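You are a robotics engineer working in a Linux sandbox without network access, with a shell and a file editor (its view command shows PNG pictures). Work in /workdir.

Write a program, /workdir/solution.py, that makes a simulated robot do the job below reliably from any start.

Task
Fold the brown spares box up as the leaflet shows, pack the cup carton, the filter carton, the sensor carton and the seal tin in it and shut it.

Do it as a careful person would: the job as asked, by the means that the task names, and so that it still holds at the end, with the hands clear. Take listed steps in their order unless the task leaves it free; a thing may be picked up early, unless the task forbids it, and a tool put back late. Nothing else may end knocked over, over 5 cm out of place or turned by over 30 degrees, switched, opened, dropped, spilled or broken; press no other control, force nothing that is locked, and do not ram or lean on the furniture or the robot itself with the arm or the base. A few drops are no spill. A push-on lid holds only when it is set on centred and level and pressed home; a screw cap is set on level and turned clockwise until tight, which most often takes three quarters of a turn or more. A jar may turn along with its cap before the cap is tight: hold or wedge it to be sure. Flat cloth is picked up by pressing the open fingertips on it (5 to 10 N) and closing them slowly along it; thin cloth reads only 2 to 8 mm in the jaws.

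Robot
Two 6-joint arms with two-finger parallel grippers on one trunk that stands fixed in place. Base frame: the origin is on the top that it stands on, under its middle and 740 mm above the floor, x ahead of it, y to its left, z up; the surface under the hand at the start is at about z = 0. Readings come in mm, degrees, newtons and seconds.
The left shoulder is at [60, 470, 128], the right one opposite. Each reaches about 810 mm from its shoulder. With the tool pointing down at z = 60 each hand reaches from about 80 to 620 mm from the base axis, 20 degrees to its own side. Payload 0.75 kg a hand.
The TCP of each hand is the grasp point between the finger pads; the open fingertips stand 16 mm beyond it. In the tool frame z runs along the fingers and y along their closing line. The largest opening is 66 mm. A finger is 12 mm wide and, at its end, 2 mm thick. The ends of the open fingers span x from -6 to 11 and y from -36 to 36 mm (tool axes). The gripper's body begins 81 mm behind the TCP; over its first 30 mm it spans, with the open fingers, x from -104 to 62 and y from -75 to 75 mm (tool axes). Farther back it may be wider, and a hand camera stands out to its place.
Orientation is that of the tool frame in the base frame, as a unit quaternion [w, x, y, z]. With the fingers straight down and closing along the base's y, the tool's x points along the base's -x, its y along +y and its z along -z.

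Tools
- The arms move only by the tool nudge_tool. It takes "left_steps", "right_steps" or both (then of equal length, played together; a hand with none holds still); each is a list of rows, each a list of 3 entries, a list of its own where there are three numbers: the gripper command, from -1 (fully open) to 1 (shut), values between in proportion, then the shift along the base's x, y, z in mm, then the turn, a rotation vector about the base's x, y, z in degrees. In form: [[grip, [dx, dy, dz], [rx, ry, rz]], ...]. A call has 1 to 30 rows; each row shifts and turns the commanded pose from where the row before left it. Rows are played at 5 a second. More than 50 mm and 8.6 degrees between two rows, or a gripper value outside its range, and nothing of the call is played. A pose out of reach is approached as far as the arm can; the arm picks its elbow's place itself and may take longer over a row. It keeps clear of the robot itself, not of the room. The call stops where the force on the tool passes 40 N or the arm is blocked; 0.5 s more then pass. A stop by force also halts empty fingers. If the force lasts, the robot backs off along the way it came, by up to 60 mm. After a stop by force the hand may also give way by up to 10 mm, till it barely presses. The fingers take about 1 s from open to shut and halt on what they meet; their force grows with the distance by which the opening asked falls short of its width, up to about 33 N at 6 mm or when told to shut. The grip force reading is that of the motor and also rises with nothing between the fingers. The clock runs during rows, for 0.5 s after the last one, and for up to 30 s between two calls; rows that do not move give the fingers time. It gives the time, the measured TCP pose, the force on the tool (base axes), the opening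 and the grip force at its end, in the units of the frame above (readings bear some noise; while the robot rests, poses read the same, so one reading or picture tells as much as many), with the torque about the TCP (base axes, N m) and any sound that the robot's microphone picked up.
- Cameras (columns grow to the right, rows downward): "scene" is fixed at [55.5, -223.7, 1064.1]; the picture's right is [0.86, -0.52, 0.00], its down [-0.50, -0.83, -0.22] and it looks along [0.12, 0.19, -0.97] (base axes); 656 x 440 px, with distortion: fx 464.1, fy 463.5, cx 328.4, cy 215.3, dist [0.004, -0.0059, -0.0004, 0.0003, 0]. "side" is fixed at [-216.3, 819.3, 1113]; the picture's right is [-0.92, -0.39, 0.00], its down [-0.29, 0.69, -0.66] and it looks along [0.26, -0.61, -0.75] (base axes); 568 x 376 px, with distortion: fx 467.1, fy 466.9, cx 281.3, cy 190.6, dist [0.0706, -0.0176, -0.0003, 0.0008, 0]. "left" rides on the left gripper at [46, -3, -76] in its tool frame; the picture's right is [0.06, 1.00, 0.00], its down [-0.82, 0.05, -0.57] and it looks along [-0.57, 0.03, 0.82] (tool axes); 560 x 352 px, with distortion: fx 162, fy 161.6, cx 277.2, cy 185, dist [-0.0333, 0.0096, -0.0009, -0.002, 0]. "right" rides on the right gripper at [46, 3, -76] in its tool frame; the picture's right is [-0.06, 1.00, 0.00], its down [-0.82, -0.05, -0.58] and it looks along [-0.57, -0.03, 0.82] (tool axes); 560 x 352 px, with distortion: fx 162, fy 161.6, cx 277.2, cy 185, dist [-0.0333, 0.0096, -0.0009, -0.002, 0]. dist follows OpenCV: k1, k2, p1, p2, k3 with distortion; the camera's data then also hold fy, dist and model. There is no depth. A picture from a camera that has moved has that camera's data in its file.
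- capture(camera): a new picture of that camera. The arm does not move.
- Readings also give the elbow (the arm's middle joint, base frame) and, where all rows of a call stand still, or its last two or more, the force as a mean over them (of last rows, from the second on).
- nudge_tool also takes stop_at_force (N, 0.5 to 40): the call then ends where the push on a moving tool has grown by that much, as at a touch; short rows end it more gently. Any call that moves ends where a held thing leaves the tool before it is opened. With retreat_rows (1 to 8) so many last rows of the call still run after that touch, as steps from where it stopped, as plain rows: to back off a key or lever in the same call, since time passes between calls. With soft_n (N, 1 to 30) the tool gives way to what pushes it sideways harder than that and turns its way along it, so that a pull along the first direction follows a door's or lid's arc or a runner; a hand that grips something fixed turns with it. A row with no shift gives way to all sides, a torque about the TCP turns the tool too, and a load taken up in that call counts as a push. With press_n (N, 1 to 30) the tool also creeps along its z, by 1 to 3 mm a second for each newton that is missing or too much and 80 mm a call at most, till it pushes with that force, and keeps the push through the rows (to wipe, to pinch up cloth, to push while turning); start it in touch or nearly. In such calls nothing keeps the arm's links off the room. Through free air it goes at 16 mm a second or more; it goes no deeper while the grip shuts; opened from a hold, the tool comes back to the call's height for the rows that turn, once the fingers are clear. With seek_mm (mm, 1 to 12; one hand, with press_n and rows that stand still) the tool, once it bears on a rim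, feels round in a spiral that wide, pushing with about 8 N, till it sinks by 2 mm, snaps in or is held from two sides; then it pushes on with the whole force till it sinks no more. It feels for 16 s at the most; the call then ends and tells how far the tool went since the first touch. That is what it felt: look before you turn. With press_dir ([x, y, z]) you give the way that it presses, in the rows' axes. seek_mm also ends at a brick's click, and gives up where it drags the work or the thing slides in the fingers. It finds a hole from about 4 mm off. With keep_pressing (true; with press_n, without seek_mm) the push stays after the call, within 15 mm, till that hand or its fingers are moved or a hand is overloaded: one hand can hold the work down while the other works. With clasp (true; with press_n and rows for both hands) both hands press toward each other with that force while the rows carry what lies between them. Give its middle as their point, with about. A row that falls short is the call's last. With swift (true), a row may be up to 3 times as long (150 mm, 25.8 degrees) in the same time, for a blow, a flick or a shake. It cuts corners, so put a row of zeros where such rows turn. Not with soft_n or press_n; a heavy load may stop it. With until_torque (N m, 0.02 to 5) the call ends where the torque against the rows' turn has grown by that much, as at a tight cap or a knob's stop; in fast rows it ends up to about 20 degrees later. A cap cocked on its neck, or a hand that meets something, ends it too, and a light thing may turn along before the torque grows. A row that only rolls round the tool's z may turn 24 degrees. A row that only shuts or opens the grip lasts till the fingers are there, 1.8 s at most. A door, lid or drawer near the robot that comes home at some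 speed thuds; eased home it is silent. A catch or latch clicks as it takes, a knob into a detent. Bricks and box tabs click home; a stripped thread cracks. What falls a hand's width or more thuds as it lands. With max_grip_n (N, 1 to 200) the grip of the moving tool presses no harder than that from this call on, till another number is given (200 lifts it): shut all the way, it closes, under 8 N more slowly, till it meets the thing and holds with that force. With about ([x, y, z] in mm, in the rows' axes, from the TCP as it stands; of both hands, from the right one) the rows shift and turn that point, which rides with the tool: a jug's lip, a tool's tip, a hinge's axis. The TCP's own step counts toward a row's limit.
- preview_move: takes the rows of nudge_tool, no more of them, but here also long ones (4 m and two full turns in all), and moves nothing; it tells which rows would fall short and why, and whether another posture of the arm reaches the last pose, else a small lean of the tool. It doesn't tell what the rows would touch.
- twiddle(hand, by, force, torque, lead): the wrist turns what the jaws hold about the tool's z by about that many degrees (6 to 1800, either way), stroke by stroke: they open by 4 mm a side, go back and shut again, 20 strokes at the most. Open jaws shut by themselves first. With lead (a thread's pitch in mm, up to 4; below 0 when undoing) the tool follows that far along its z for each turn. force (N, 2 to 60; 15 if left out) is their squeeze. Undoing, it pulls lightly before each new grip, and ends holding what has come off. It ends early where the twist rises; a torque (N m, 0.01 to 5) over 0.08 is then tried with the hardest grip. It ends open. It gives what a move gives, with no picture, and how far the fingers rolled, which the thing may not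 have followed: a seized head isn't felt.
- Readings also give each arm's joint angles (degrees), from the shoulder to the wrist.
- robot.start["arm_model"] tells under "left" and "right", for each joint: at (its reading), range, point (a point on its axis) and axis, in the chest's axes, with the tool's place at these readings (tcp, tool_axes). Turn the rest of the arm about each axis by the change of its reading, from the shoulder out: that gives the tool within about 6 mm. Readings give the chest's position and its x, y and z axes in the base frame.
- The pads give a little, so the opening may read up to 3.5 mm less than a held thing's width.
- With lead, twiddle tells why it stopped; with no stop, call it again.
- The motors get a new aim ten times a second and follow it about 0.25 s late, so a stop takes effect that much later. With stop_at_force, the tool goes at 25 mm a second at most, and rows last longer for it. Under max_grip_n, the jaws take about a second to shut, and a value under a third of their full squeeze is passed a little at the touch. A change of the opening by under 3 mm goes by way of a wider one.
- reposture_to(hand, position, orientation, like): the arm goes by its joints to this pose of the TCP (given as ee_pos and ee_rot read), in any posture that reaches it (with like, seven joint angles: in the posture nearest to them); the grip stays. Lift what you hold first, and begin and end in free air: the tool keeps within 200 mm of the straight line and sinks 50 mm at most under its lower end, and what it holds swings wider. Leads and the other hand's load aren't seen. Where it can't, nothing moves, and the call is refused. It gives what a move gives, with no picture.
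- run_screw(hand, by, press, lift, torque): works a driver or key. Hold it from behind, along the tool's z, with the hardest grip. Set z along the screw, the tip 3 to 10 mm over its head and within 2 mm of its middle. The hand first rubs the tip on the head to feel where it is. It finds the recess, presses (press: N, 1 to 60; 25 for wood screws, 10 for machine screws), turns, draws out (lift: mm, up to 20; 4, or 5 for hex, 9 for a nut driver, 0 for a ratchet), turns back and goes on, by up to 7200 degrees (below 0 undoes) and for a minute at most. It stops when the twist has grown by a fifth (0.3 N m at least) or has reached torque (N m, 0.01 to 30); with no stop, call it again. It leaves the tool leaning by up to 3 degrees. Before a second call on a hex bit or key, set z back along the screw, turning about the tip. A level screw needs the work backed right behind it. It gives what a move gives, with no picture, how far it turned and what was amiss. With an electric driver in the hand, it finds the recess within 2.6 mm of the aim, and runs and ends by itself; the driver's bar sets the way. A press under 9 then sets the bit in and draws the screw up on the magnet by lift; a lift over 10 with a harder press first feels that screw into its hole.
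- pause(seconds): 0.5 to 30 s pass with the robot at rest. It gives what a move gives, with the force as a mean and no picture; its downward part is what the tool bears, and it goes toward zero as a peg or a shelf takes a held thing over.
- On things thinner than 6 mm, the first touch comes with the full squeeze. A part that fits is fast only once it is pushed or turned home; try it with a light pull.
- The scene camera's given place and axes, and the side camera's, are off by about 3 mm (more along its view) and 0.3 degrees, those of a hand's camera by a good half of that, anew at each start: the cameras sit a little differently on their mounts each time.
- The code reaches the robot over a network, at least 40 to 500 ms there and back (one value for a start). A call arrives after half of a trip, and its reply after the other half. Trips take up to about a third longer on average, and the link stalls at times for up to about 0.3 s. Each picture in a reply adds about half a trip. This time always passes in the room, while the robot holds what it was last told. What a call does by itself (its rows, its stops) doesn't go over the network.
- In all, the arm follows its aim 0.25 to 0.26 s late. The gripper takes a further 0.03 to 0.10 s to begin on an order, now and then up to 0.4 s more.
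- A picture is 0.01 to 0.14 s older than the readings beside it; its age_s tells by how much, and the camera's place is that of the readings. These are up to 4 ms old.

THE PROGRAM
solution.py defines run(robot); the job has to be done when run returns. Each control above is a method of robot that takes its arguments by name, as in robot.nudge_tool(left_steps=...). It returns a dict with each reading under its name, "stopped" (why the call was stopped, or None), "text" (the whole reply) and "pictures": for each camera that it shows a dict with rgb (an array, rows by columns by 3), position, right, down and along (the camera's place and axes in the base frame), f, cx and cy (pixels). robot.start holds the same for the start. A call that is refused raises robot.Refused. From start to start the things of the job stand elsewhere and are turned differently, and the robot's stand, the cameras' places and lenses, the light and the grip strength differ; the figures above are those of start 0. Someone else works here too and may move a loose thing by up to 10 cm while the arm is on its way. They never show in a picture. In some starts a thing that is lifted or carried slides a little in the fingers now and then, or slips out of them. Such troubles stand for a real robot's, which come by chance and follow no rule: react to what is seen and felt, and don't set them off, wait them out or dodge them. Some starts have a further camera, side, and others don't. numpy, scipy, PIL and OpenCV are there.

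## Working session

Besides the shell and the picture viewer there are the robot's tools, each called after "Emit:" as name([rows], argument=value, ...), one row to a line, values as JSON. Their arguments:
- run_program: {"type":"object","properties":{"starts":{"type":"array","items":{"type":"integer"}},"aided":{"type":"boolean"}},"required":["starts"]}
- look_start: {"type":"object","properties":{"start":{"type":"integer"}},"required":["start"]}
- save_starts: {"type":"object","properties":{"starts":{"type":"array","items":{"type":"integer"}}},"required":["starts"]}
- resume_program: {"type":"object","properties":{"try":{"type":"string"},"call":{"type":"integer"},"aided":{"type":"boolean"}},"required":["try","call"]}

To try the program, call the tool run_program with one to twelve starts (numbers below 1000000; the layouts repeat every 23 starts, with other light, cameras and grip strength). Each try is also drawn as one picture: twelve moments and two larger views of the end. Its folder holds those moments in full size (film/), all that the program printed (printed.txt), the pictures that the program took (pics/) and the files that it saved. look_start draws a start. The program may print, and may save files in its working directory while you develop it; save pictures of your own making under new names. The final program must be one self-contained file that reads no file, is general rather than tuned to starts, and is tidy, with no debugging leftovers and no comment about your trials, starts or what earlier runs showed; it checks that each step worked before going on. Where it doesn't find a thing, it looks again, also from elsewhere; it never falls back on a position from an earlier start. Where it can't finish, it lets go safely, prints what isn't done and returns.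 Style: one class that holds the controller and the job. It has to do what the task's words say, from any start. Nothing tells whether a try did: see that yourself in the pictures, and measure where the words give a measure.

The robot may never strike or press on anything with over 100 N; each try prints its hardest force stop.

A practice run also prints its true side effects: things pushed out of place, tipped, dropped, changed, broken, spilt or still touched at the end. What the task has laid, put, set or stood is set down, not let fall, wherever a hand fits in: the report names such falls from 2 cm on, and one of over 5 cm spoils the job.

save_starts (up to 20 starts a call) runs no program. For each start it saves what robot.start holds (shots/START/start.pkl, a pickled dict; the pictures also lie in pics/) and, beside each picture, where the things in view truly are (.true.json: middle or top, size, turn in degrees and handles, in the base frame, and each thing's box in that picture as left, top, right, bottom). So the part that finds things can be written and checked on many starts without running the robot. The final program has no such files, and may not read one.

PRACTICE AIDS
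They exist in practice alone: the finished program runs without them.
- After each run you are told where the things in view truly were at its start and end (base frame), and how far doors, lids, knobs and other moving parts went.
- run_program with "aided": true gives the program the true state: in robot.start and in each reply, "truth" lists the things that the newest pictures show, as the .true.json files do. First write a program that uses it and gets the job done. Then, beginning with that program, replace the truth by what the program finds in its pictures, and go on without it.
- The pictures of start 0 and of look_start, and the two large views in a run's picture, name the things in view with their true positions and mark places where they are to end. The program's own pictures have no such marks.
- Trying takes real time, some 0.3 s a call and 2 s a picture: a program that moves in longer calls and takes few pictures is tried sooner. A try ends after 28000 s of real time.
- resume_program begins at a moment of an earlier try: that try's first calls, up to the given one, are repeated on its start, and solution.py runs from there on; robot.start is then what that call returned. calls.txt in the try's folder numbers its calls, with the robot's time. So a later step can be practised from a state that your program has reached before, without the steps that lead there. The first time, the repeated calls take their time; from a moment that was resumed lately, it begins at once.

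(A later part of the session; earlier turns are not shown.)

```bash
cd /workdir && cat src/b_arm.py; diff tmp/src_072/e_fold.py src/e_fold.py; cat tmp/t1.py tmp/x1.py tmp/x2.py tmp/x3.py
```

```text
    # ------------------------------------------------------------------ kinematics

    @staticmethod
    def chain(hand, q):
        """Nominal pose of the TCP, with a point on each joint's axis and the axes."""
        s = SIGN[hand]
        shoulder = np.array([60.0, -470.0 * s, 128.0])
        r1 = about(2, s * q[0])
        r2 = r1 @ about(1, q[1])
        r3 = r2 @ about(1, q[2] - np.pi / 2)
        r4 = r3 @ about(0, s * q[3])
        r5 = r4 @ about(1, q[4])
        elbow = shoulder + r2 @ [60.0, 0.0, 300.0]
        wrist = elbow + 300.0 * r3[:, 0]
        points = np.array([shoulder, shoulder, elbow, wrist, wrist, wrist])
        axes = np.array([s * r1[:, 2], r1[:, 1], r1[:, 1], s * r3[:, 0], r4[:, 1], s * r5[:, 0]])
        return wrist + 200.0 * r5[:, 0], r5 @ about(0, s * q[5]) @ FLANGE, points, axes

    @staticmethod
    def inverse(hand, position, rotation, near):
        """Nominal joint angles for a pose of the TCP, with the wrist as near as may be to the given angles."""
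        s = SIGN[hand]
        wrist = position - 200.0 * rotation[:, 2] - [60.0, -470.0 * s, 128.0]
        upper, crank = np.hypot(60.0, 300.0), np.arctan2(60.0, 300.0)
        bend = np.arccos(np.clip((wrist @ wrist - upper ** 2 - 300.0 ** 2) / (600.0 * upper), -1.0, 1.0))
        waist = np.arctan2(wrist[1], wrist[0])
        lift = (np.arctan2(np.hypot(wrist[0], wrist[1]), wrist[2]) - crank
                - np.arctan2(300.0 * np.sin(bend), upper + 300.0 * np.cos(bend)))
        m = (about(2, waist) @ about(1, lift + bend + crank - np.pi / 2)).T @ rotation @ FLANGE.T
        options = [np.array([s * waist, lift, bend + crank, s * np.arctan2(k * m[1, 0], -k * m[2, 0]),
                             k * np.arccos(np.clip(m[0, 0], -1.0, 1.0)), s * np.arctan2(k * m[0, 1], k * m[0, 2])])
                   for k in (1, -1)]
        q = min(options, key=lambda q: np.abs(q - near)[3:].sum())
        return near + (q - near + np.pi) % (2 * np.pi) - np.pi

    def moments(self, hand, q):
        """Lever of the arm's weight about each joint, as a share of what it is at full stretch."""
        position, rotation, points, axes = self.chain(hand, q)
        palm = position - 110.0 * rotation[:, 2]
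        lever = np.cross(np.array([palm, (points[2] + points[3]) / 2, points[2]])[:, None] - points, [0, 0, -1.0])
        lever = (lever * axes).sum(2)
        return np.array([lever[:, 1].sum() / 1450.0, lever[:2, 2].sum() / 540.0, lever[0, 4] / 90.0])

    def offsets(self, hand, q, state):
        mine = state[SLOT[hand]]
        offset = mine[:6].copy()
        offset[[1, 2, 4]] += mine[12:15] * self.moments(hand, q)
        foot = np.array([60.0, -470.0 * SIGN[hand], 0.0])
        rotation = turn(mine[9:12])
        return np.radians(offset), foot + mine[6:9] - rotation @ foot, rotation

    def tool(self, hand, q=None, state=None):
        """True pose of the TCP at these joint readings."""
        q = self.joints[hand] if q is None else q
        offset, shift, tilt = self.offsets(hand, q, self.state if state is None else state)
        position, rotation = self.chain(hand, q + offset)[:2]
        return shift + tilt @ position, tilt @ rotation

    def solve(self, hand, position, rotation, near):
        """Joint readings at which the TCP truly has this pose."""
        q = near
        for _ in range(2):
            offset, shift, tilt = self.offsets(hand, q, self.state)
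            q = self.inverse(hand, tilt.T @ (position - shift), tilt.T @ rotation, q + offset) - offset
        return q

    @staticmethod
    def hand_balls(opening):
        return np.vstack([(FINGER + [0, opening / 2, 0, 0]) * [1, side, 1, 1] for side in (1, -1)] + [PALM])

    def off_foot(self, q):
        """How much farther the open hand is from its arm's foot than the robot keeps it."""
        (position, rotation), own = self.chain("left", q)[:2], self.hand_balls(OPENING)
        x, y, z = (position + own[:, :3] @ rotation.T - [53.0, 477.0, 67.0]).T
        gaps = np.hypot(np.maximum(np.hypot(x, y) - 99.0, 0.0), np.maximum(z, 0.0)) - own[:, 3]
        return (gaps - np.where(own[:, 2] > -30.0, 23.0, 30.0)).min()

    def within_reach(self, q):
        return bool(np.all((q >= LIMITS[:, 0]) & (q <= LIMITS[:, 1])) and self.off_foot(q) > 0.0)

    # ------------------------------------------------------------------ talking to the robot

    def real(self, hand):
        """The robot's own name for a hand or a camera."""
        return HANDS[1 - HANDS.index(hand)] if self.mirrored and hand in HANDS else hand

    def read(self, reply):
        flip = MIRROR if self.mirrored else np.eye(3)
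        for hand in HANDS:
            name = self.real(hand)
            rotation = Rotation.from_quat(np.roll(reply[name + "_ee_rot"], -1)).as_matrix()
            q = np.radians(np.delete(reply[name + "_joint angles"], 2))
            position, axes_now, points, axes = self.chain(hand, q)
            slopes = np.vstack([np.cross(axes, position - points).T / 0.1, np.degrees(axes.T) / 0.14, np.degrees(np.eye(6)) / 0.11])
            misses = np.concatenate([(flip @ reply[name + "_ee_pos"] - position) / 0.1,
                                     turn_of(flip @ rotation @ flip @ axes_now.T) / 0.14, np.zeros(6)])
            self.joints[hand] = q + np.linalg.lstsq(slopes, misses, rcond=None)[0]
            self.width[hand] = reply[name + "_grip_width"]
            self.force[hand] = flip @ reply[name + "_contact_force"]
        self.clicks += reply["text"].count("click")

    def reposture(self, hand, q):
        """Goes to these joint readings by the joints; afterwards the commanded pose is known exactly."""
        flip = MIRROR if self.mirrored else np.eye(3)
        position, rotation = self.chain(hand, q)[:2]
        quaternion = np.roll(Rotation.from_matrix(flip @ rotation @ flip).as_quat(), 1)
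        self.read(self.robot.reposture_to(hand=self.real(hand), position=(flip @ position).tolist(),
                                          orientation=quaternion.tolist(),
                                          like=np.insert(np.degrees(q), 2, 0.0).tolist()))
        self.order[hand] = q.copy()
        self.adrift.discard(hand)
        self.goal[hand] = self.joints[hand].copy()
        self.way[hand] = np.zeros(6)

    def friction(self, hand, q, way):
        """By how much each joint's command has to lead it to keep it moving this way."""
        lag = self.lag[hand].copy()
        lag[:, 1] -= np.array([0.3, 2.45]) * self.moments(hand, q)[0]
        return np.radians(lag[0] * (1 + way) / 2 + lag[1] * (1 - way) / 2)

    def at_ease(self, hand):
        """The command under which an arm stays where it is and pushes on nothing."""
        return self.joints[hand] + self.friction(hand, self.joints[hand], np.zeros(6))

    def yielding(self, hand, q, push):
        """By how much each joint's command has to lead it for the fingertips to push with this force."""
        position, rotation, points, axes = self.chain(hand, q)
        torque = np.cross(axes, position + rotation @ TIP - points) @ push / 1000.0
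        return torque / STIFFNESS

    def row_for(self, hand, q, opening, push):
        """The robot's rows for one entry of a track, with each joint's command leading it by its friction and by the push."""
        flip = MIRROR if self.mirrored else np.eye(3)
        lead = self.yielding(hand, q, push)
        change = np.degrees(q + lead - self.goal[hand] - self.lead[hand])
        self.way[hand] = np.clip(self.way[hand] + change / 0.06, -1.0, 1.0)
        order = q + lead + self.friction(hand, q, self.way[hand])
        before, after = self.chain(hand, self.order[hand]), self.chain(hand, order)
        shift, twist = flip @ (after[0] - before[0]), turn_of(flip @ after[1] @ before[1].T @ flip)
        parts = int(max(np.linalg.norm(shift) / 49.0, np.linalg.norm(twist) / 8.5)) + 1
        self.goal[hand], self.lead[hand], self.order[hand], self.grip[hand] = q, lead, order, opening
        return [[float(np.clip(1.0 - 2.0 * opening / OPENING, -1.0, 1.0)), (shift / parts).tolist(), (twist / parts).tolist()]] * parts

    def play(self, tracks, free=False, again=4, **options):
        """Plays tracks of (joint readings, opening, push); moves through free air teach the joints' friction.
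        A stop leaves the arms adrift: their commanded poses are then known only roughly."""
        before_all = dict(self.joints)
        rows, entries = {hand: [] for hand in tracks}, []
        for index in range(max(map(len, tracks.values()))):
            new = {hand: self.row_for(hand, *track[min(index, len(track) - 1)]) for hand, track in tracks.items()}
            count = max(map(len, new.values()))
            for hand, mine in new.items():
                rows[hand] += mine + [[mine[0][0], [0.0] * 3, [0.0] * 3]] * (count - len(mine))
            entries += [index] * count
        for first in range(0, len(entries), 30):
            reply = self.robot.nudge_tool(**{self.real(hand) + "_steps": mine[first:first + 30] for hand, mine in rows.items()}, **options)
            self.read(reply)
            if reply["stopped"] or "out of reach" in reply["text"]:
                for hand in HANDS if reply["stopped"] else tracks:
                    self.order[hand] = self.at_ease(hand)
                    self.adrift.add(hand)
                if not again or "left the tool" not in str(reply["stopped"]):
                    self.goal, self.pushing = dict(self.joints), {hand: np.zeros(3) for hand in HANDS}
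                    raise Trouble(reply["stopped"] or "a pose was out of reach")
                row = re.search(r"row (\d+)", reply["stopped"])
                done = entries[min(first + (int(row[1]) if row else 30), len(entries)) - 1]
                rest = {hand: [(self.goal[hand], self.grip[hand], self.pushing[hand])] for hand in HANDS}
                rest.update({hand: track[min(done, len(track) - 1):] for hand, track in tracks.items()})
                rest = {hand: rest[hand] for hand in HANDS if len(entries) > 1 or f"({self.real(hand)} hand)" not in reply["stopped"]}
                return self.play(rest, False, again - 1, **options)
        for hand in set(tracks) - self.adrift if free else ():
            short = np.degrees(self.goal[hand] - self.joints[hand])
            moved = np.degrees(np.abs(self.joints[hand] - before_all[hand])) > 0.1
            for row, way in enumerate((1, -1)):
                self.lag[hand][row] += 0.6 * np.clip(short, -0.6, 0.6) * (self.way[hand] == way) * (moved | (short * way > 0))

    # ------------------------------------------------------------------ moves

    def box_pose(self, state=None):
        x, y, yaw = (self.state if state is None else state)[SLOT["box"]]
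        return np.array([x, y, 0.0]), about(2, np.radians(yaw))

    def place(self, point, rotation, finger=0, opening=0.0):
        """Pose of the TCP that brings a fingertip (+1, -1; 0 for the middle) to a point of the box frame."""
        origin, yaw = self.box_pose()
        return origin + yaw @ (point - rotation @ (TIP + [0.0, finger * opening / 2, 0.0])), yaw @ rotation

    def fingertip(self, hand, finger=0):
        """Where a fingertip is, in the box frame."""
        origin, yaw = self.box_pose()
        position, rotation = self.tool(hand)
        return yaw.T @ (position + rotation @ (TIP + [0.0, finger * self.width[hand] / 2, 0.0]) - origin)

    def here(self, hand, opening):
        """The stop at which a hand stands."""
        return Stop(self.fingertip(hand), self.box_pose()[1].T @ self.tool(hand, self.goal[hand])[1], 0, opening)

    def wait(self, seconds):
        self.read(self.robot.pause(seconds=seconds))

    def relax(self, hand):
        """Takes all push off an arm where it stands."""
        self.goal[hand], self.lead[hand], self.way[hand], self.pushing[hand] = self.joints[hand], np.zeros(6), np.zeros(6), np.zeros(3)
        self.play({hand: [(self.goal[hand], self.grip[hand], self.pushing[hand])] * 2})

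    def track(self, hand, stops, step=12.0):
        """Rows through stops of (pose, opening, push in the base frame), in straight lines of the fingertips."""
        q, opening, push = self.goal[hand], self.grip[hand], self.pushing[hand]
        position, rotation = self.tool(hand, q)
        rows = []
        for (new_position, new_rotation), new_opening, new_push in stops:
            tip, new_tip = position + rotation @ TIP, new_position + new_rotation @ TIP
            swing = turn_of(new_rotation @ rotation.T)
            count = int(max(np.linalg.norm(new_tip - tip) / step, np.linalg.norm(swing) / min(6.5, step / 2),
                            abs(new_opening - opening) / 14.0, np.linalg.norm(new_push - push) / 2.5)) + 1
            for share in np.arange(1, count + 1) / count:
                now = turn(swing * share) @ rotation
                q = np.clip(self.solve(hand, tip + (new_tip - tip) * share - now @ TIP, now, q), *ENDS.T)
                rows.append((q, opening + (new_opening - opening) * share, push + (new_push - push) * share))
            position, rotation, opening, push = new_position, new_rotation, new_opening, new_push
        self.pushing[hand] = push
        return rows

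    def move(self, hand, stops, step=12.0, free=False, **options):
        """Goes through stops of (point, rotation, finger, opening, push), all in the box frame."""
        yaw = self.box_pose()[1]
        stops = [(self.place(*stop[:4]), stop.opening, yaw @ stop.push) for stop in stops]
        self.play({hand: self.track(hand, stops, step)}, free, **options)

    def move_both(self, left, right, step=12.0):
        """Takes each hand to a stop, both in the same time."""
        yaw = self.box_pose()[1]
        tracks = {hand: self.track(hand, [(self.place(*stop[:4]), stop.opening, yaw @ stop.push)], step)
                  for hand, stop in zip(HANDS, (left, right))}
        count = max(map(len, tracks.values()))
        self.play({hand: [track[index * len(track) // count] for index in range(count)] for hand, track in tracks.items()})

    def swing(self, hand, start, end):
        """Joint readings for the rows that take the joints straight from one posture to another."""
        poses = [self.chain(hand, start + (end - start) * share) for share in np.linspace(0.0, 1.0, 13)]
        count = int(12 * max(max(np.linalg.norm(b[0] - a[0]) / 30.0, np.linalg.norm(turn_of(b[1] @ a[1].T)) / 6.5)
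                             for a, b in zip(poses, poses[1:]))) + 1
        return [start + (end - start) * share for share in np.arange(1, count + 1) / count]
212a213
>         self.withdraw("left")
217c218,219
<         """Squeezes the foot of the inner wall to the front wall, so that its tabs slide to their slots, then strokes and presses them in."""
---
>         """Squeezes the inner wall to the front wall, so that its tabs slide to their slots, then strokes and presses them in.
>         The sprung wall clings to jaws that shift their grip, so the other hand holds the box down for that."""
223,233c225,234
<         self.move("right", [at(self.grip["right"], 7.0, -6.0)], 3.0)
<         self.move("right", [at(opening, 7.0) for opening in np.arange(24.0, -1.0, -4.0).repeat(2)] + [at(0.0, 7.0)] * 3)
<         for _ in range(3):
<             if self.width["right"] > 10.5:
<                 self.move("right", [at(0.0, 9.0, 3.0, -12.0), at(0.0, 7.0)], 3.0)
<         self.check_grip("right", "folded front wall", 8.0)
<         outer = self.fingertip("right", -closing)[1]
<         for height, squeeze in ((7.0, 11), (24.0, 11), (16.0, 15), (24.0, 19)):
<             if not self.clicks:
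<                 if height > 7.0:
<                     self.move("right", [self.here("right", 15.0)] * 2 + [at(15.0, height)], 6.0)
---
>         for height, squeeze in ((13.0, 11), (22.0, 11), (7.0, 15), (24.0, 19)):
>             self.move("right", [at(self.grip["right"], height)], 3.0, max_grip_n=200)
>             openings = np.arange(self.grip["right"] - 4.0, 3.0, -4.0).repeat(2)
>             self.move("right", [at(opening, height) for opening in (*openings, 0.0, 0.0, 0.0, 0.0)])
>             for _ in range(3):
>                 if self.width["right"] > 10.5:
>                     self.move("right", [at(0.0, height + 2.0, 3.0, -12.0), at(0.0, height)], 3.0)
>             if self.width["right"] < 12.0:
>                 self.check_grip("right", "folded front wall", 8.0)
>                 outer = self.fingertip("right", -closing)[1]
236,237c237,243
<         loose = self.here("right", 18.0)
<         self.move("right", [loose] * 3 + [loose._replace(point=at(4.0, 62.0).point)] + [at(4.0, 62.0)] * 2, 8.0, max_grip_n=200)
---
>             if not self.clicks and "left" not in self.holding:
>                 self.hold("left", self.choose("right", {closing: [at(15.0, 100.0), at(15.0, 7.0)]}, [(0.0, 40.0)], [{}])[1], 15.0)
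>                 self.relax("left")
>             self.move("right", [self.here("right", self.width["right"] + (9.0 if self.clicks else 6.0))] * 3)
>             if self.clicks:
>                 break
>         self.move("right", [self.here("right", self.grip["right"])._replace(point=at(4.0, 62.0).point)] + [at(4.0, 62.0)] * 2, 8.0, max_grip_n=200)
import sys; sys.path.insert(0,'/workdir')
from dev import *
R={}
for d in sorted(glob.glob('runs/067*')+glob.glob('runs/07[02]*')):
    L=readlog(d)
    i=[i for i,e in enumerate(L) if ('lock_front',18) in e[4]][0]
    e=L[i]; j=job_at((e[0],e[1],unpacked(e[2]),e[3])); j.assume({'front':90,'rim':75,'inner':105})
    other=j.balls('right',j.joints['right'],9.0); y=j.fingertip('right')[1]
    for key in product((-30,-50,-70),(0,-15,-30),(0,15,30,45),range(0,360,45)):
        u,a,b,c=key
        s=Stop(np.array([u,y,52.]),lean(a,b,[np.cos(np.radians(c)),np.sin(np.radians(c)),0]),0,0.)
        sw,room=j.swept('left',[s._replace(point=s.point+[0,10,40]),s])
        R.setdefault(key,[]).append(min(room,*[j.apart(x,other) for x in sw],j.off_shapes(sw[0],[{}])) if sw else -99)
print(len(R[key]), j.here('right',0).rotation)
for k in sorted(R,key=lambda k:-min(R[k]))[:25]: print(k,round(min(R[k])),round(np.median(R[k])))
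def run(robot):
    j=Dev(robot).load("072_start231",294); self=j; closing=1
    def show(tag):
        t=j.truth(); j.log(tag,'tip',j.fingertip('right'),'w',j.width['right'],'g',j.robot.last.get('right_grasp_force'),'Fz',round(j.force['right'][2]),[round(t.get(k,0)) for k in ('front','rim','inner')],'box',t['box'],j.clicks)
    def at(opening, height, push=0.0, tilt=0.0):
        return Stop(np.array([u, outer + max(opening, 9.0) / 2, height]), lean(0, tilt, [0, closing, 0]), 0, opening, (0.0, 0.0, push))
    u, outer, _ = self.fingertip("right", -closing); show('start')
    for z,w0 in ((20,24),(20,36),(14,36),(7,32),(7,36)):
        j.move('right',[at(j.grip['right'],z)],3.0)
        if w0>24: j.move('right',[at(w0,z)]*2,3.0)
        show(f'at {z} {w0}')
        j.move("right", [at(o, z) for o in np.arange(w0-4, -1.0, -4.0).repeat(2)] + [at(0.0, z)] * 3); show('  shut')
        if j.clicks or j.width['right']>18: break
        j.move('right',[at(24,z)]*3,3.0)
    self.hold("left", self.choose("right", {closing: [at(15.0, 100.0), at(15.0, 7.0)]}, [(0.0, 40.0)], [{}])[1], 15.0); show('held')
    j.relax('left'); j.log('left F',j.force['left'])
    w=j.width['right']+6
    self.move("right", [self.here("right", w)] * 2 + [at(w, 26.0)], 6.0); show('up')
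    j.move("right", [at(o, 24) for o in np.arange(w-4, -1.0, -4.0).repeat(2)] + [at(0.0, 24)] * 3); show('  shut')
    self.move("right", [at(0.0, 24)] * 5, max_grip_n=11); show('  light')
    self.move("right", [at(0.0, 24 - 3.5, -11.0)] * 2, 2.0); show('  stroke')
def run(robot):
    j=Dev(robot); e=entry("072_start231",294); j.__dict__.update(e[3]); j.read(robot.start)
    b=truth_of(robot.start)["box"]; j.assume({"box":[b[0]+4,b[1]-.5,b[2]]})
    j.grip["right"]=27.0
    for h in HANDS: j.reposture(h,j.at_ease(h))
    move=j.move
    def m(h,*a,**k):
        move(h,*a,**k); t=j.truth()
        if h=='right': j.log(where()[-1][1] if where() else '','tip',j.fingertip('right'),'w',j.width['right'],'g',j.robot.last.get('right_grasp_force'),'Fz',round(j.force['right'][2]),[round(t.get(k,0)) for k in ('front','rim','inner')],'box',t['box'],j.clicks)
    j.move=m
    u, outer, _ = j.fingertip("right", -1)
    at=lambda o,h: Stop(np.array([u, outer + max(o, 9.0) / 2, h]), lean(0, 0, [0, 1, 0]), 0, o)
    j.move('right',[at(34,6)]*3,3.0); j.move('right',[at(0,6)]*8); j.move('right',[j.here('right',j.width['right']+3)]*3)
    try: j.lock_front(1)
    except Trouble as t: j.log("TROUBLE",t)
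def run(robot):
    j=Dev(robot); e=entry("072_start231",277); j.__dict__.update(e[3]); j.read(robot.start)
    b=truth_of(robot.start)["box"]; j.log('est',j.state[SLOT['box']],'true',b,truth_of(robot.start)); j.assume({"box":[b[0]+3.5,b[1]-.6,b[2]]})
    j.log('left tip',j.fingertip('left'),j.width['left'],j.force['left'],'right tip',j.fingertip('right'))
    j.goal['left']=j.joints['left']; j.order['left']=j.at_ease('left')+j.yielding('left',j.joints['left'],np.array([0,0,-18.]))
    j.reposture('right',j.at_ease('right'))
    move=j.move
    def m(h,*a,**k):
        move(h,*a,**k); t=j.truth()
        j.log(h[0],where()[-1][1] if where() else '','tip',j.fingertip('right',1),'w',j.width['right'],'F',j.force['right'].round(),[round(t.get(k,0),1) for k in ('front','rim','inner','side+','side-')],t['box'],j.clicks)
    j.move=m
    stops=j.front_plan(1,False); self=j
    self.assume({"front": 52.0, "rim": 46.0, "inner": 38.0})
    for stop in stops[6:]: self.move("right", [stop], 6.0)
    self.relax("right"); self.release("left", 20.0); self.withdraw("left")
    try: j.lock_front(1)
    except Trouble as t: j.log("TROUBLE",t)
```

```bash
cd /workdir && sed -i "s#glob.glob('runs/067\*')+##" tmp/t1.py && cp solution.py tmp/keep.py && python3 build.py && time python3 tmp/t1.py; cp tmp/solution_071.py solution.py; cat dev.py mk.py build.py
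```

```text
1834 lines
14 [[-1.  0. -0.]
 [ 0.  1. -0.]
 [ 0. -0. -1.]]
(-50, -30, 45, 45) 21 25
(-50, -30, 45, 180) 21 26
(-50, -30, 45, 0) 20 25
(-50, -30, 30, 90) 19 22
(-50, -30, 45, 225) 17 26
(-70, -30, 30, 90) 15 24
(-50, -30, 30, 0) 14 24
(-50, -30, 30, 180) 14 25
(-50, -15, 15, 225) 14 19
(-50, -15, 30, 225) 14 16
(-70, -15, 30, 0) 13 28
(-50, -30, 30, 225) 10 26
(-70, -15, 15, 135) 10 24
(-70, -15, 30, 225) 10 32
(-70, 0, 15, 225) 9 11
(-50, -15, 30, 0) 9 11
(-50, -30, 45, 270) 9 28
(-70, -15, 30, 90) 8 11
(-70, -15, 15, 0) 8 14
(-50, -15, 30, 135) 7 11
(-70, -15, 15, 225) 7 15
(-30, -30, 45, 270) 6 10
(-50, -30, 30, 45) 6 23
(-30, -30, 45, 225) 6 9
(-70, -30, 45, 270) 6 30
import pickle, numpy as np, time, sys, glob, os, cv2, copy, traceback
from PIL import Image
np.set_printoptions(precision=1,suppress=True,linewidth=200)
def source(parts=None):
    return ''.join(open(f).read() for f in sorted(glob.glob('/workdir/src/*.py')))
import types; sys.modules['job']=types.ModuleType('job'); G=sys.modules['job'].__dict__
SRC=globals().get('FROZEN') or source()
exec(compile(SRC,'<job>','exec'),G); globals().update({k:v for k,v in G.items() if not k.startswith('__') and k!='run'})
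import linecache; linecache.cache['<job>']=(len(SRC),None,SRC.splitlines(True),'<job>')
TN={'front':'front wall','rim':'wall top','inner':'inner wall','back':'back wall','lid':'lid','flap':'lid flap'}
for s,n in (('+','right'),('-','left')): TN.update({'side'+s:n+' side','front ear'+s:n+' front ear','back ear'+s:n+' back ear','wing'+s:n+' lid wing'})
def where():
    f=sys._getframe(); out=[]
    while f:
        if f.f_code.co_filename=='<job>' and f.f_code.co_name not in ('run','attempt','play','<listcomp>'): out.append((f.f_code.co_name,f.f_lineno-f.f_code.co_firstlineno))
        f=f.f_back
    return out[::-1]
def packed(r):
    r=dict(r); r['pictures']={n:{**p,'rgb':cv2.imencode('.png',np.ascontiguousarray(p['rgb']),[cv2.IMWRITE_PNG_COMPRESSION,1])[1]} for n,p in r.get('pictures',{}).items()}; return r
def unpacked(r):
    r=dict(r); r['pictures']={n:{**p,'rgb':cv2.imdecode(p['rgb'],1) if p['rgb'].ndim<3 else p['rgb']} for n,p in r.get('pictures',{}).items()}; return r
class Rec:
    def __init__(s,robot):
        s.robot=robot; s.start=robot.start; s.Refused=robot.Refused; s.f=open('log.pkl','wb'); s.n=0; s.last=robot.start; s.job=None; s.time=robot.start.get('time_s',0)
        s.keep=getattr(robot,'mock',0) is not True
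        pickle.dump(('start',{},packed(robot.start),None,[]),s.f)
    def __getattr__(s,n):
        def f(**k):
            r=getattr(s.robot,n)(**k); s.n+=1; s.last=r
            if 'time_s' in r: s.time=r['time_s']
            if r.get('stopped') and s.job: s.job.log('STOP',r['stopped'][:110],where()[:3])
            if s.keep: pickle.dump((n,k,packed(r),s.job.snap() if s.job else None,where()),s.f); s.f.flush()
            return r
        return f
def readlog(d):
    out=[]
    with open(d+'/log.pkl','rb') as f:
        while True:
            try: out.append(pickle.load(f))
            except (EOFError,pickle.UnpicklingError): return out
def truth_of(r,mirrored=False):
    T={t['name']:t for t in r.get('truth',[])}; out={}
    for k,n in TN.items():
        if mirrored: k=k.translate(str.maketrans('+-','-+'))
        if 'brown spares box '+n in T: out[k]=T['brown spares box '+n]['now']
    if 'brown spares box' in T:
        b=T['brown spares box']; out['box']=[b['centre'][0],b['centre'][1],b['yaw'],b['tilt'],b['centre'][2]]
        if mirrored: out['box'][1]*=-1; out['box'][2]=(360-b['yaw'])%360-180
    return out
def short(k): return k.replace('front ear','fe').replace('back ear','be').replace('side','s').replace('wing','w')
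class Dev(BoxJob):
    def __init__(s,robot,record=True):
        s.out=open('out.txt','a') if record else sys.stdout
        super().__init__(Rec(robot) if record else robot)
        s.first=0; s.last_step=99
        if record: s.robot.job=s; open('src.txt','w').write(SRC)
    def log(s,*a): print(f'[{getattr(s.robot,"n",0)}]',*a,file=s.out,flush=True)
    def snap(s): return {k:v for k,v in s.__dict__.items() if k not in ('robot','out','edges','first','last_step') and not callable(v)}
    def truth(s): return truth_of(s.robot.last,s.mirrored)
    def errors(s):
        t=s.truth(); b=t.pop('box',None)
        return (f"dbox {s.state[SLOT['box']]-b[:3]} " if b else '')+' '.join(f'{short(k)} {s.angle(k):.0f}/{v:.0f}' for k,v in t.items() if abs(v-s.angle(k))>3.5)
    def steps(s): return list(super().steps())[s.first:s.last_step]
    def attempt(s,what,stage,step,arguments,creases):
        i=[x[2:4] for x in BoxJob.steps(s)].index((step,arguments))
        pickle.dump((s.robot.n,s.snap()),open(f'ck_{i}.pkl','wb')); s.index=i
        s.log('STEP',i,step.__name__,*arguments,'t',round(s.robot.time),'box',s.state[SLOT['box']])
        super().attempt(what,stage,step,arguments,creases)
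        t=s.truth()
        if creases and t: s.log('  done',' '.join(f'{short(k)} {s.angle(k):.0f}/{t.get(k,np.nan):.0f}' for k in creases))
    def look(s,*hands,doubtful=()):
        before={h:s.fingertip(h) for h in hands}; t0=time.process_time(); moved=super().look(*hands,doubtful=doubtful)
        s.log('  look',*[f'{h[0]} {s.fingertip(h)-before[h]}' for h in hands],f'moved {moved:.0f} cpu {time.process_time()-t0:.1f}',s.errors())
        return moved
    def resume(s,run,step,last=99):
        n,d=pickle.load(open(glob.glob(f'/workdir/runs/{run}*/ck_{step}.pkl')[0],'rb')); s.__dict__.update(d); s.robot.n=n; s.first=step; s.last_step=last; s.index=step-1
        open('first.txt','w').write(str(n)); s.begin=lambda:None; return s
    def load(s,run,call):
        e=entry(run,call); s.__dict__.update(e[3]); s.robot.n=call; open('first.txt','w').write(str(call))
        if 'time_s' in e[2]: s.read(e[2])
        return s
    def run(s):
        try: super().run()
        except Exception: s.log('CRASH',traceback.format_exc()); print('crash')
        s.log('END t',round(s.robot.time),s.errors())
    def st(s,h,f=0,tag=''):
        t=s.truth(); b=t.pop('box',None); o=s.__dict__.setdefault('_told',{})
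        ch=' '.join(f"{short(k)}={v:.0f}" for k,v in t.items() if abs(v-o.get(k,0))>1.4); o.update({k:v for k,v in t.items() if abs(v-o.get(k,0))>1.4})
        s.log(tag,h[0],'tip',s.fingertip(h,f),'F',s.force[h].round(),'w',s.width[h],'box',b and [int(x) for x in b[:4]],ch)
    def draw(s,view,state=None):
        im=view['rgb'].clip(0,255).astype(np.uint8).copy()
        e=s.seen_edges(view,s.state if state is None else state)
        for p,b in zip(e['pixels'],e['behind']):
            if b>.99: im[int(round(p[1])),int(round(p[0]))]=(0,0,255)
        return im
def grid(ims,cols,path,scale=1):
    h=max(i.shape[0] for i in ims); w=max(i.shape[1] for i in ims)
    o=np.zeros(((len(ims)+cols-1)//cols*h,cols*w,3),np.uint8)
    for k,i in enumerate(ims): o[k//cols*h:k//cols*h+i.shape[0],k%cols*w:k%cols*w+i.shape[1]]=i
    if scale!=1: o=cv2.resize(o,None,fx=scale,fy=scale,interpolation=cv2.INTER_CUBIC if scale>1 else cv2.INTER_AREA)
    Image.fromarray(o).save(path)
class Fake:
    def __init__(s,start): s.start=start; s.last=start; s.n=0
def shot(n): return pickle.load(open(f'/workdir/shots/{n}/start.pkl','rb'))
def lastrun(k=1): return sorted(glob.glob('/workdir/runs/*'))[-k]
def rundir(run): return sorted(glob.glob(f'/workdir/runs/{run}*'))[0]
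Z=np.zeros(3); A=np.array
def hull_points(opening):
    secs=[(16,-2.6,9.4,0,2),(8,-6,11.5,0,4.5),(0,-9,14,.5,7.5),(-20,-17,17,2,16),(-40,-28,27,4,26),(-75,-28,27,5,27)]
    P=[]
    for z in np.arange(16,-76,-4.):
        c=[np.interp(-z,[-s[0] for s in secs],[s[k] for s in secs]) for k in range(1,5)]
        for x in np.linspace(c[0],c[1],5):
            for y in (c[2],(c[2]+c[3])/2,c[3]): P+=[(x,opening/2+y,z),(x,-opening/2-y,z)]
    n=len(P)
    for lo,hi in (((-40,-75,-105),(35,75,-75)),((40,-12,-95),(62,12,-73)),((-120,-25,-148),(-40,25,-100)),((-38,-38,-230),(38,38,-105))):
        P+=[(x,y,z) for x in np.linspace(lo[0],hi[0],6) for y in np.linspace(lo[1],hi[1],11) for z in np.linspace(lo[2],hi[2],4)]
    return np.array(P),n
def panel_gaps(j,pts,state=None):
    out={}
    for name,(sh,R) in j.frames(state,local=True).items():
        l=(pts-sh)@R; c=j.outline(name); s=np.roll(c,-1,0)-c; n=unit(np.stack([s[:,1],-s[:,0]],1))
        d=np.maximum(((l[:,None,:2]-c)*n).sum(2).max(1),0); e=np.maximum(np.abs(l[:,2]-1.5)-1.5,0); out[name]=np.hypot(d,e)
    return out
def first_of(d): return int(open(d+'/first.txt').read()) if os.path.exists(d+'/first.txt') else 0
def entry(run,call):
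    d=rundir(run); e=readlog(d)[call-first_of(d)]; return e[:2]+(unpacked(e[2]),)+e[3:]
def job_at(e,start=None):
    """a controller as it was just after the call of this log entry"""
    j=Dev.__new__(Dev); j.out=sys.stdout; j.robot=Fake(e[2]); j.edges=j.edge_points(); j.clicks=0; j.__dict__.update(copy.deepcopy(e[3]))
    if 'left_ee_pos' in e[2]: j.read(e[2])
    return j
def view_at(run,i,L=None):
    """controller and view for the capture at call i, with the white balance that the earlier pictures give"""
    L=L or readlog(rundir(run)); n=L[i][1]['camera']; colours={}
    for k in [k for k in range(1,i) if L[k][0]=='capture' and L[k][1]['camera']==n][:6]+[i]:
        e=L[k][:2]+(unpacked(L[k][2]),)+L[k][3:]; j=job_at(e); j.colours=j.__dict__.get('colours',colours); v=j.view_of(j.real(n),e[2]['pictures'][n])
    return j,v
"""python3 mk.py ['body of run(robot)' | - ] : dev solution with the sources frozen in"""
import sys,glob
src=''.join(open(f).read() for f in sorted(glob.glob('/workdir/src/*.py')))
body=sys.argv[1] if len(sys.argv)>1 else 'Dev(robot).run()'
tail=sys.stdin.read() if body=='-' else 'def run(robot):\n    '+body+'\n'
open('/workdir/solution.py','w').write("import os; os.environ['OMP_NUM_THREADS']='1'; os.environ['OPENBLAS_NUM_THREADS']='1'\nFROZEN="+repr(src)+'\n'+open('/workdir/dev.py').read()+'\n'+tail)
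compile(open('/workdir/solution.py').read(),'s','exec')
"""python3 build.py : the self-contained solution.py"""
import glob,re
src=''.join(open(f).read() for f in sorted(glob.glob('/workdir/src/*.py')))
src=''.join(l for l in src.splitlines(True) if not l.strip().startswith('self.log('))
assert 'self.log' not in src
compile(src,'solution.py','exec'); open('/workdir/solution.py','w').write(src); print(len(src.splitlines()),'lines')
real	0m10.773s
user	0m9.172s
sys	0m1.665s
```

```bash
cd /workdir && cat tmp/lk.py; python3 tmp/lk.py 066 | cut -c1-220; sed -n '/def lock_front/,$p' tmp/src_072/e_fold.py
```

```text
import sys; sys.path.insert(0,'/workdir')
from dev import *
for d in sorted(glob.glob('runs/*')):
    if int(d[5:8])<int(sys.argv[1]) or not os.path.exists(d+'/log.pkl'): continue
    L=readlog(d); out=[]; seen={}; first=None
    for i,e in enumerate(L):
        r=e[2]
        if e[3] is None: continue
        seen.update(truth_of(r,e[3]['mirrored']))
        if any(w[0]=='fold_front' for w in e[4]) and first is None: first=f"{seen.get('side+')}/{seen.get('side-')} e{seen.get('front ear+')}/{seen.get('front ear-')}"
        if any(w[0]=='lock_front' for w in e[4]) and e[0]=='nudge_tool':
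            t=truth_of(r,e[3]['mirrored']); ln=[w[1] for w in e[4] if w[0]=='lock_front'][0]
            if ln in (19,) or not out: out.append(f"s{t.get('side+')}/{t.get('side-')} f{t.get('front')} r{t.get('rim')}+{t.get('inner')}"+'*'*r['text'].count('click'))
    if out: print(d[5:8],d[14:],first,'||',' | '.join(out))
066 186 None || s89.3/89.3 f83.1 r30.0+103.9
067 197 83.5/84.7 e80.2/80.1 || s91.0/90.5 f88.7 r97.1+61.7 | s90.2/90.1 f89.9 r72.3+107.9 | s90.1/89.9 f89.9 r80.3+100.2**
067 198 83.8/86.0 e80.7/80.9 || s90.5/90.5 f89.1 r97.4+60.7 | s89.3/89.7 f89.6 r80.2+100.3**
067 199 84.3/84.9 e80.5/80.6 || s90.0/90.0 f88.8 r96.7+61.1 | s89.5/89.6 f89.9 r74.1+106.2 | s89.4/89.5 f89.6 r80.8+99.6**
067 200 84.5/84.7 e79.1/80.4 || s90.1/90.2 f88.7 r97.1+60.6 | s89.6/89.7 f89.8 r74.8+105.5 | s89.5/89.6 f89.7 r80.8+99.6**
067 201 86.6/86.0 e80.7/80.5 || s90.7/90.2 f88.7 r96.8+62.1 | s90.4/90.0 f89.8 r73.3+106.9 | s90.2/89.8 f89.6 r80.4+100.0**
067 202 84.7/84.6 e80.3/80.2 || s89.8/89.7 f88.5 r94.3+60.7 | s89.5/89.5 f89.8 r80.4+100.1**
067 203 84.5/84.1 e80.3/80.8 || s90.0/89.9 f88.7 r96.3+62.7 | s89.5/89.4 f89.9 r73.0+107.2 | s89.4/89.2 f89.6 r80.8+99.6**
067 204 85.0/85.1 e81.1/80.7 || s90.5/90.0 f88.7 r97.1+61.7 | s89.8/89.6 f89.6 r80.7+99.7**
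067 205 84.6/84.7 e81.0/80.7 || s90.0/90.0 f88.7 r96.4+62.6 | s89.6/89.6 f89.7 r76.7+103.7 | s89.5/89.5 f89.6 r81.8+98.6**
067 206 84.7/85.3 e81.5/80.6 || s90.4/90.4 f88.7 r96.8+62.1 | s89.9/90.0 f89.6 r80.7+99.8**
067 207 84.1/84.0 e80.8/80.6 || s90.0/90.0 f88.7 r96.8+62.0 | s89.2/89.2 f89.7 r79.0+101.4 | s89.1/89.2 f89.9 r80.5+100.0
067 208 84.4/85.4 e80.5/79.9 || s90.0/90.0 f88.7 r96.4+62.4 | s89.6/89.7 f89.8 r75.8+104.5 | s89.5/89.6 f90.0 r80.0+100.4**
070 189 85.2/86.7 e80.6/80.5 || s90.2/90.5 f88.7 r96.7+62.3 | s89.7/90.2 f89.7 r80.5+100.0**
070 213 84.0/84.4 e80.3/81.1 || s90.3/90.5 f88.9 r97.0+61.6 | s89.7/89.8 f89.6 r80.3+100.2**
070 221 86.2/85.1 e79.9/81.3 || s90.5/90.5 f88.9 r97.3+61.2 | s90.2/90.1 f89.6 r80.4+100.1**
070 222 84.6/84.9 e80.3/80.4 || s90.8/90.5 f88.7 r97.0+61.8 | s90.2/90.0 f89.9 r72.8+107.5 | s90.1/89.9 f89.6 r80.7+99.7**
070 223 83.6/84.5 e80.4/79.4 || s90.0/90.0 f88.7 r96.7+61.8 | s89.2/89.4 f90.0 r80.3+100.2**
070 224 87.2/87.0 e80.8/81.7 || s90.3/90.5 f88.7 r97.1+61.6 | s90.1/90.2 f89.8 r75.0+105.3 | s90.1/90.2 f89.6 r80.2+100.2**
070 225 85.0/85.2 e80.1/79.6 || s89.4/89.4 f88.7 r92.6+66.7 | s89.1/89.1 f89.8 r73.5+106.8 | s89.1/89.1 f89.6 r80.7+99.8**
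070 226 85.4/86.5 e80.3/79.5 || s90.8/90.5 f88.7 r97.4+61.3 | s90.3/90.3 f89.8 r73.5+106.8 | s90.1/90.1 f89.6 r80.6+99.8**
070 307 86.3/84.6 e80.2/78.9 || s90.0/90.0 f88.7 r96.8+60.8 | s89.6/89.4 f89.7 r76.7+103.6 | s89.6/89.4 f89.6 r80.2+100.2**
070 309 86.0/83.8 e80.1/80.6 || s90.7/90.5 f88.7 r96.5+62.4 | s90.2/89.7 f89.9 r72.7+107.5 | s90.2/89.6 f90.3 r80.1+100.3**
070 310 85.5/84.1 e80.4/80.5 || s90.7/90.5 f88.7 r96.8+62.1 | s90.2/89.8 f89.6 r80.5+99.9**
070 316 84.5/85.4 e80.9/80.6 || s90.6/90.5 f89.1 r97.0+61.4 | s90.0/90.1 f89.6 r79.8+100.6 | s89.9/90.0 f89.9 r80.3+100.2
072 230 83.4/84.5 e80.3/80.9 || s90.0/90.0 f88.7 r96.2+63.0 | s89.4/89.6 f89.9 r72.6+107.6 | s89.3/89.5 f89.6 r80.7+99.7**
072 231 85.4/84.3 e80.8/80.2 || s90.0/90.0 f88.7 r96.4+61.8 | s89.6/89.5 f89.9 r72.3+107.8 | s89.6/89.4 f89.6 r80.5+99.9**
076 231 None || s88.0/88.0 f88.0 r68.5+88.8
078 231 None || s88.3/88.3 f89.9 r68.8+110.0 | s88.3/88.3 f90.0 r69.8+110.2 | s88.5/88.5 f89.9 r73.7+106.5 | s88.5/88.5 f90.0 r72.6+107.6 | s88.4/88.4 f89.9 r71.6+108.6
079 231 None || s88.3/88.3 f88.3 r67.7+93.8 | s88.4/88.4 f90.0 r71.5+108.7 | s88.6/88.6 f89.8 r74.7+105.6 | s88.5/88.5 f89.9 r74.3+106.0 | s88.5/88.5 f90.3 r72.3+107.9
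    def lock_front(self, closing):
        """Squeezes the foot of the inner wall to the front wall, so that its tabs slide to their slots, then strokes and presses them in."""
        def at(opening, height, push=0.0, tilt=0.0):
            point = np.array([u, outer + max(opening, 9.0) / 2, height])
            return Stop(point, lean(0, tilt, [0, closing, 0]), 0, opening, (0.0, 0.0, push))

        u, outer, _ = self.fingertip("right", -closing)
        self.move("right", [at(self.grip["right"], 7.0, -6.0)], 3.0)
        self.move("right", [at(opening, 7.0) for opening in np.arange(24.0, -1.0, -4.0).repeat(2)] + [at(0.0, 7.0)] * 3)
        for _ in range(3):
            if self.width["right"] > 10.5:
                self.move("right", [at(0.0, 9.0, 3.0, -12.0), at(0.0, 7.0)], 3.0)
        self.check_grip("right", "folded front wall", 8.0)
        outer = self.fingertip("right", -closing)[1]
        for height, squeeze in ((7.0, 11), (24.0, 11), (16.0, 15), (24.0, 19)):
            if not self.clicks:
                if height > 7.0:
                    self.move("right", [self.here("right", 15.0)] * 2 + [at(15.0, height)], 6.0)
                self.move("right", [at(0.0, height)] * 5, max_grip_n=squeeze)
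                self.move("right", [at(0.0, height - 3.5, -11.0)] * 2, 2.0)
        loose = self.here("right", 18.0)
        self.move("right", [loose] * 3 + [loose._replace(point=at(4.0, 62.0).point)] + [at(4.0, 62.0)] * 2, 8.0, max_grip_n=200)
        self.move("right", [at(4.0, 51.0)] + [at(4.0, 50.5, -10.0)] * 2 + [at(4.0, 62.0)], 3.0)
        if not self.clicks:
            raise Trouble("the tabs of the inner wall did not click")
```

```bash
cd /workdir && cat src/g_job.py
```

```text
    # ------------------------------------------------------------------ packing

    def spot_spare(self, name):
        """Finds a spare afresh. Gives whether the right hand's camera saw it where it was expected, so that no search was needed."""
        expected = self.spares.pop(name, None)
        if expected and self.find_spare(name, self.capture("right"), expected.middle, 45.0, 0.4):
            return True
        self.park()
        views = [self.capture(camera) for camera in self.fixed]
        self.survey(views)
        for spot, roll in product([(0.0, -230.0), (0.0, -40.0)], (0, 90, -90)):
            stop = Stop(np.array([*spot, 170.0]), self.homeward("right", spot, 10, 0, roll), 0, OPENING)
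            if name not in self.spares and self.swept("right", [stop])[1] > 15.0:
                self.travel("right", self.posture("right", stop), OPENING)
                views.append(self.capture("right"))
                self.survey(views[-1:], [name])
        for least in (0.55, 0.42):
            self.survey(views, {name} - set(self.spares), least)
        if name not in self.spares:
            raise Trouble(f"the {name} is not to be seen")
        return False

    def packing_plan(self, name, side, start, end, tilt, roll):
        """Picks a spare up across its length or width (side 0, 1) with the jaws at one yaw and sets it in its berth at another.
        It passes high enough to clear the wall even if it has slid to the fingertips. One that stands on edge is rolled over
        on the way. A second try grips high, above the rim of the tray."""
        size, source, inside = self.spares[name].size, self.lies(name).mean(0), self.in_box(name)
        deep = size[2] / 2 if roll else 10.5 if self.tries in (1, 2) and not inside else 6.0 + 0.04 * abs(tilt)
        ahead = np.sign(tilt) * np.interp(abs(tilt), [0.0, 38.0, 42.0], [0.0, 3.0, -7.0]) * (not roll)
        hang = deep * np.cos(np.radians(roll)) + size[1] / 2 * abs(np.sin(np.radians(roll)))

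        def at(share, height, play=-24.0, back=0.0):
            yaw, leaning = turn([0, 0, start + share * (end - start)]), tilt + share * roll
            rotation = yaw @ turn([0, leaning, 0]) @ turn([180, 0, 0])
            point = np.array([*(source + share * (BERTHS[name] - source)), height])
            point -= (ahead + 0.27 * share * roll) * yaw[:, 0] + back * rotation[:, 2]
            if share == 0.5:
                point[0] = max(point[0], -10.0)
            return Stop(point, rotation, 0, min(size[side] + play, OPENING))

        low, high, play = TRAY + deep, 90.0 + deep, 14.0 if inside else 20.0
        return [at(0, low, OPENING, 66.0), at(0, low, play, 24.0), at(0, low, play), at(0, low),
                at(0, np.interp(source[1], [-220.0, -150.0], [high - 50.0, high])), at(0.5, high), at(1, high),
                at(1, CARD + hang - 1.0), at(1, CARD + hang - 0.5, 6.0), at(1, high, 6.0)]

    def grips(self, name):
        """The ways, as packing_plan takes them, in which a spare can be taken and set down clear of the walls and the other spares."""
        size, yaw = self.spares[name].size, (self.spares[name].yaw - self.state[SLOT["box"]][2] + 90.0) % 180.0 - 90.0
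        flat = size == SPARES[name]
        if size[0] == size[1]:
            yaws = [(1, start, end) for end in (-90, 90, -270, 270, 0, -180, 180) for start in range(-180, 180, 45)]
        else:
            yaws = [(side, yaw + start + 90 - 90 * side, end + 90 * (size[side] == SPARES[name][0]))
                    for side in ((0,) if not flat else (0, 1) if self.tries == 2 else (1, 0))
                    for start in (0, -180) for end in (0, -180, 180, -360)]
        grips = [(side, start, end + skew, tilt, roll) for skew, tilt in [(0, 0), *product((0, -12, 12), (15, -15, 28, -28, 38, -38, 42, -42))]
                 for side, start, end in yaws for roll in ((0,) if flat else (48, -48)) if abs(end - start) <= 250 and abs(tilt + roll) < 50]

        def room(grip):
            stops = self.packing_plan(name, *grip)
            swept = self.swept("right", stops[2:3])[0] + self.swept("right", stops[8:9])[0]
            tips = [stops[2].point + stops[2].rotation @ [0.0, finger * stops[2].opening / 2, 0.0] for finger in (-1, 1)]
            gaps = [-cv2.pointPolygonTest(np.float32(self.lies(other)), tuple(tip[:2]), True) - 8.0
                    for other in self.spares if other != name for tip in tips]
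            gaps.append(self.off_foot(self.posture("right", stops[2], True)) - 8.0)
            return min(gaps + [self.off_shapes(balls, [{}]) + slack for balls, slack in zip(swept, (1.0, 7.0))]) if len(swept) == 2 else -np.inf

        rooms = list(map(room, grips))
        return [grip for grip, room in zip(grips, rooms) if room > min(max(rooms) - 4.0, 0.0)]

    def in_box(self, name):
        return bool((np.abs(self.lies(name).mean(0)) < [96.0, 71.0]).all())

    def stowed(self, name):
        """Whether a spare lies in the box clear of the lid, the wings, the flap and the berths of those that are still to come."""
        low, high = self.lies(name).min(0), self.lies(name).max(0)
        gaps = [(np.maximum(low - BERTHS[other], BERTHS[other] - high) - np.array(SPARES[other][:2]) / 2).max() - 4.0
                for other in SPARES if other != name and other not in self.packed]
        lying = self.spares[name].size[2] < (45.0 if self.tries > 2 else 25.0)
        return lying and min(*gaps, *(low + [79.0, 54.0]), *([79.0, 61.0] - high)) > -1.5 * self.tries

    def pack(self, name):
        """Takes a spare from where it lies and sets it down in its berth in the box."""
        self.withdraw("left", 20.0)
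        if name not in self.spares:
            self.spot_spare(name)
        for _ in range(5):
            if self.tries > 1 and self.stowed(name):
                self.packed.add(name)
                return
            grip = self.choose("right", {grip: self.packing_plan(name, *grip) for grip in self.grips(name)}, (), ())[0]
            self.let_go("right")
            self.travel("right", self.posture("right", self.packing_plan(name, *grip)[0], True), OPENING)
            before, expected = self.spares[name], self.spot_spare(name)
            now = self.spares[name]
            stops = self.packing_plan(name, grip[0], grip[1] + (now.yaw - before.yaw + 90.0) % 180.0 - 90.0, *grip[2:])
            unmoved = expected and now.size == before.size and np.linalg.norm(now.middle - before.middle) < 15.0
            if unmoved and self.swept("right", stops[2:3])[0] and self.close_in(name, stops):
                break
        else:
            raise Trouble(f"the {name} is not where it was seen")
        self.carry(name, stops, now.size[grip[0]])
        self.look("right")
        self.spot_spare(name)
        if not self.stowed(name):
            raise Trouble(f"the {name} does not lie in its place")
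        self.packed.add(name)

    def close_in(self, name, stops):
        """Brings the open fingers just above a spare and gives whether it is still there. If it is not, takes them back up."""
        middle = self.spares[name].middle
        self.move("right", stops[1:2], 12.0, True)
        if self.tries or self.find_spare(name, self.capture("right"), middle, 45.0, 0.3) and np.linalg.norm(self.spares[name].middle - middle) < 10.0:
            return True
        self.move("right", stops[:1], 12.0, True)
        return False

    def lower(self, stop):
        """Lowers a held spare to a stop in stages, and no farther once it bears on the floor. Gives by how much the hand stays above."""
        for height in (32.0, 24.0, 16.0, 8.0, 0.0):
            before = self.fingertip("right")[2]
            self.move("right", [stop._replace(point=stop.point + [0.0, 0.0, height])], 10.0 if height > 30.0 else 4.0, again=0)
            if before - self.fingertip("right")[2] < 3.0:
                return height + 6.0
        return 0.0

    def carry(self, name, stops, width):
        """Takes a spare of this width along the stops of a packing plan, from just above it, and sets it down in its berth."""
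        self.move("right", stops[2:3], 6.0, True)
        self.move("right", stops[3:4] * 5, max_grip_n=22)
        del self.spares[name]
        self.check_grip("right", name, width)
        self.way_down["right"] = stops[5:2:-1]
        self.move("right", stops[4:7], 14.0, again=0)
        self.check_grip("right", name, width)
        self.way_down["right"] = stops[6:8]
        if self.look("right") > 20.0:
            self.move("right", stops[6:7], 14.0, again=0)
        height = self.lower(stops[7])
        self.way_down.clear()
        self.move("right", [stops[8]._replace(point=stops[8].point + [0.0, 0.0, height])] * 3, max_grip_n=200)
        self.move("right", stops[9:], 12.0, True)
        self.move("right", [stops[9]._replace(opening=OPENING)])
        origin, yaw = self.box_pose()
        self.spares[name] = Spare((origin + yaw @ [*BERTHS[name], 0.0])[:2], self.state[SLOT["box"]][2], SPARES[name])

    # ------------------------------------------------------------------ the job

    def back_off(self):
        """Sets down what is lifted, opens both hands and takes them clear of the box."""
        for hand in HANDS:
            with suppress(Trouble, self.robot.Refused):
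                self.set_down(hand)
        for hand in HANDS:
            with suppress(Trouble, self.robot.Refused):
                self.let_go(hand)
                balls = self.balls(hand, self.joints[hand], self.width[hand])
                if self.gripping(hand) or min(self.off_card(balls, self.frames()), balls[0][:, 2].min()) < 25.0:
                    self.release(hand, min(self.width[hand] + 16.0, OPENING) if self.clicks else OPENING)
                self.reposture(hand, self.at_ease(hand))
        self.park()

    def attempt(self, what, stage, step, arguments, creases):
        """Carries out a step. Where it goes wrong, backs off, looks at everything afresh and tries again."""
        for self.tries in range(TRIES):
            try:
                if self.tries:
                    self.back_off()
                    self.loosen(box=[10.0, 10.0, 4.0])
                    self.look(doubtful=creases)
                    self.survey([self.capture(name) for name in self.fixed])
                if stage:
                    self.bring_box(self.seat(stage), 10.0 if self.tries else 17.0)
                return step(*arguments)
            except (Trouble, self.robot.Refused) as trouble:
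                self.log("TROUBLE", trouble)
                if self.tries == TRIES - 1:
                    raise Trouble(str(trouble)) from trouble
                print(f"Trying again to {what}: {trouble}.")

    def steps(self):
        """The job in its order: what is to be done, where the box has to be, the method, and the creases that it bends."""
        for hand in HANDS:
            yield "calibrate a hand", None, self.calibrate, (hand,), []
        for sign in "+-":
            yield "fold a side up", "flat", self.fold_side, (sign,), ["side" + sign]
        for end, sign in product(("back", "front"), "+-"):
            yield f"fold a {end} ear in", "flat", self.fold_ear, (end, sign), [f"{end} ear{sign}"]
        yield "fold and lock the front wall", "flat", self.fold_front, (), ["front", "rim", "inner"]
        yield "raise the back wall", "lid", self.raise_back, (), ["back", "lid", "flap"]
        yield "square the back wall", "lid", self.square_back, (), ["back", "lid"]
        for sign in "-+":
            yield "fold a wing in", None, self.fold_wing, (sign,), ["back", "lid", "wing" + sign]
        yield "fold the flap", "lid", self.fold_flap, (), ["back", "lid", "flap"]
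        for name in SPARES:
            yield f"pack the {name}", "lid", self.pack, (name,), ["back"]
        yield "shut the lid", "lid", self.shut, (), ["back", "lid", "flap"]

    def run(self):
        undone = list(self.steps())
        try:
            self.begin()
            while undone:
                self.attempt(*undone[0])
                undone.pop(0)
        except (Trouble, self.robot.Refused) as trouble:
            print(f"Stopped, because {trouble}. Not done: {'; '.join(step[0] for step in undone)}.")
        try:
            self.back_off()
        except (Trouble, self.robot.Refused) as trouble:
            print(f"The hands could not be taken clear: {trouble}.")


def run(robot):
    BoxJob(robot).run()
```

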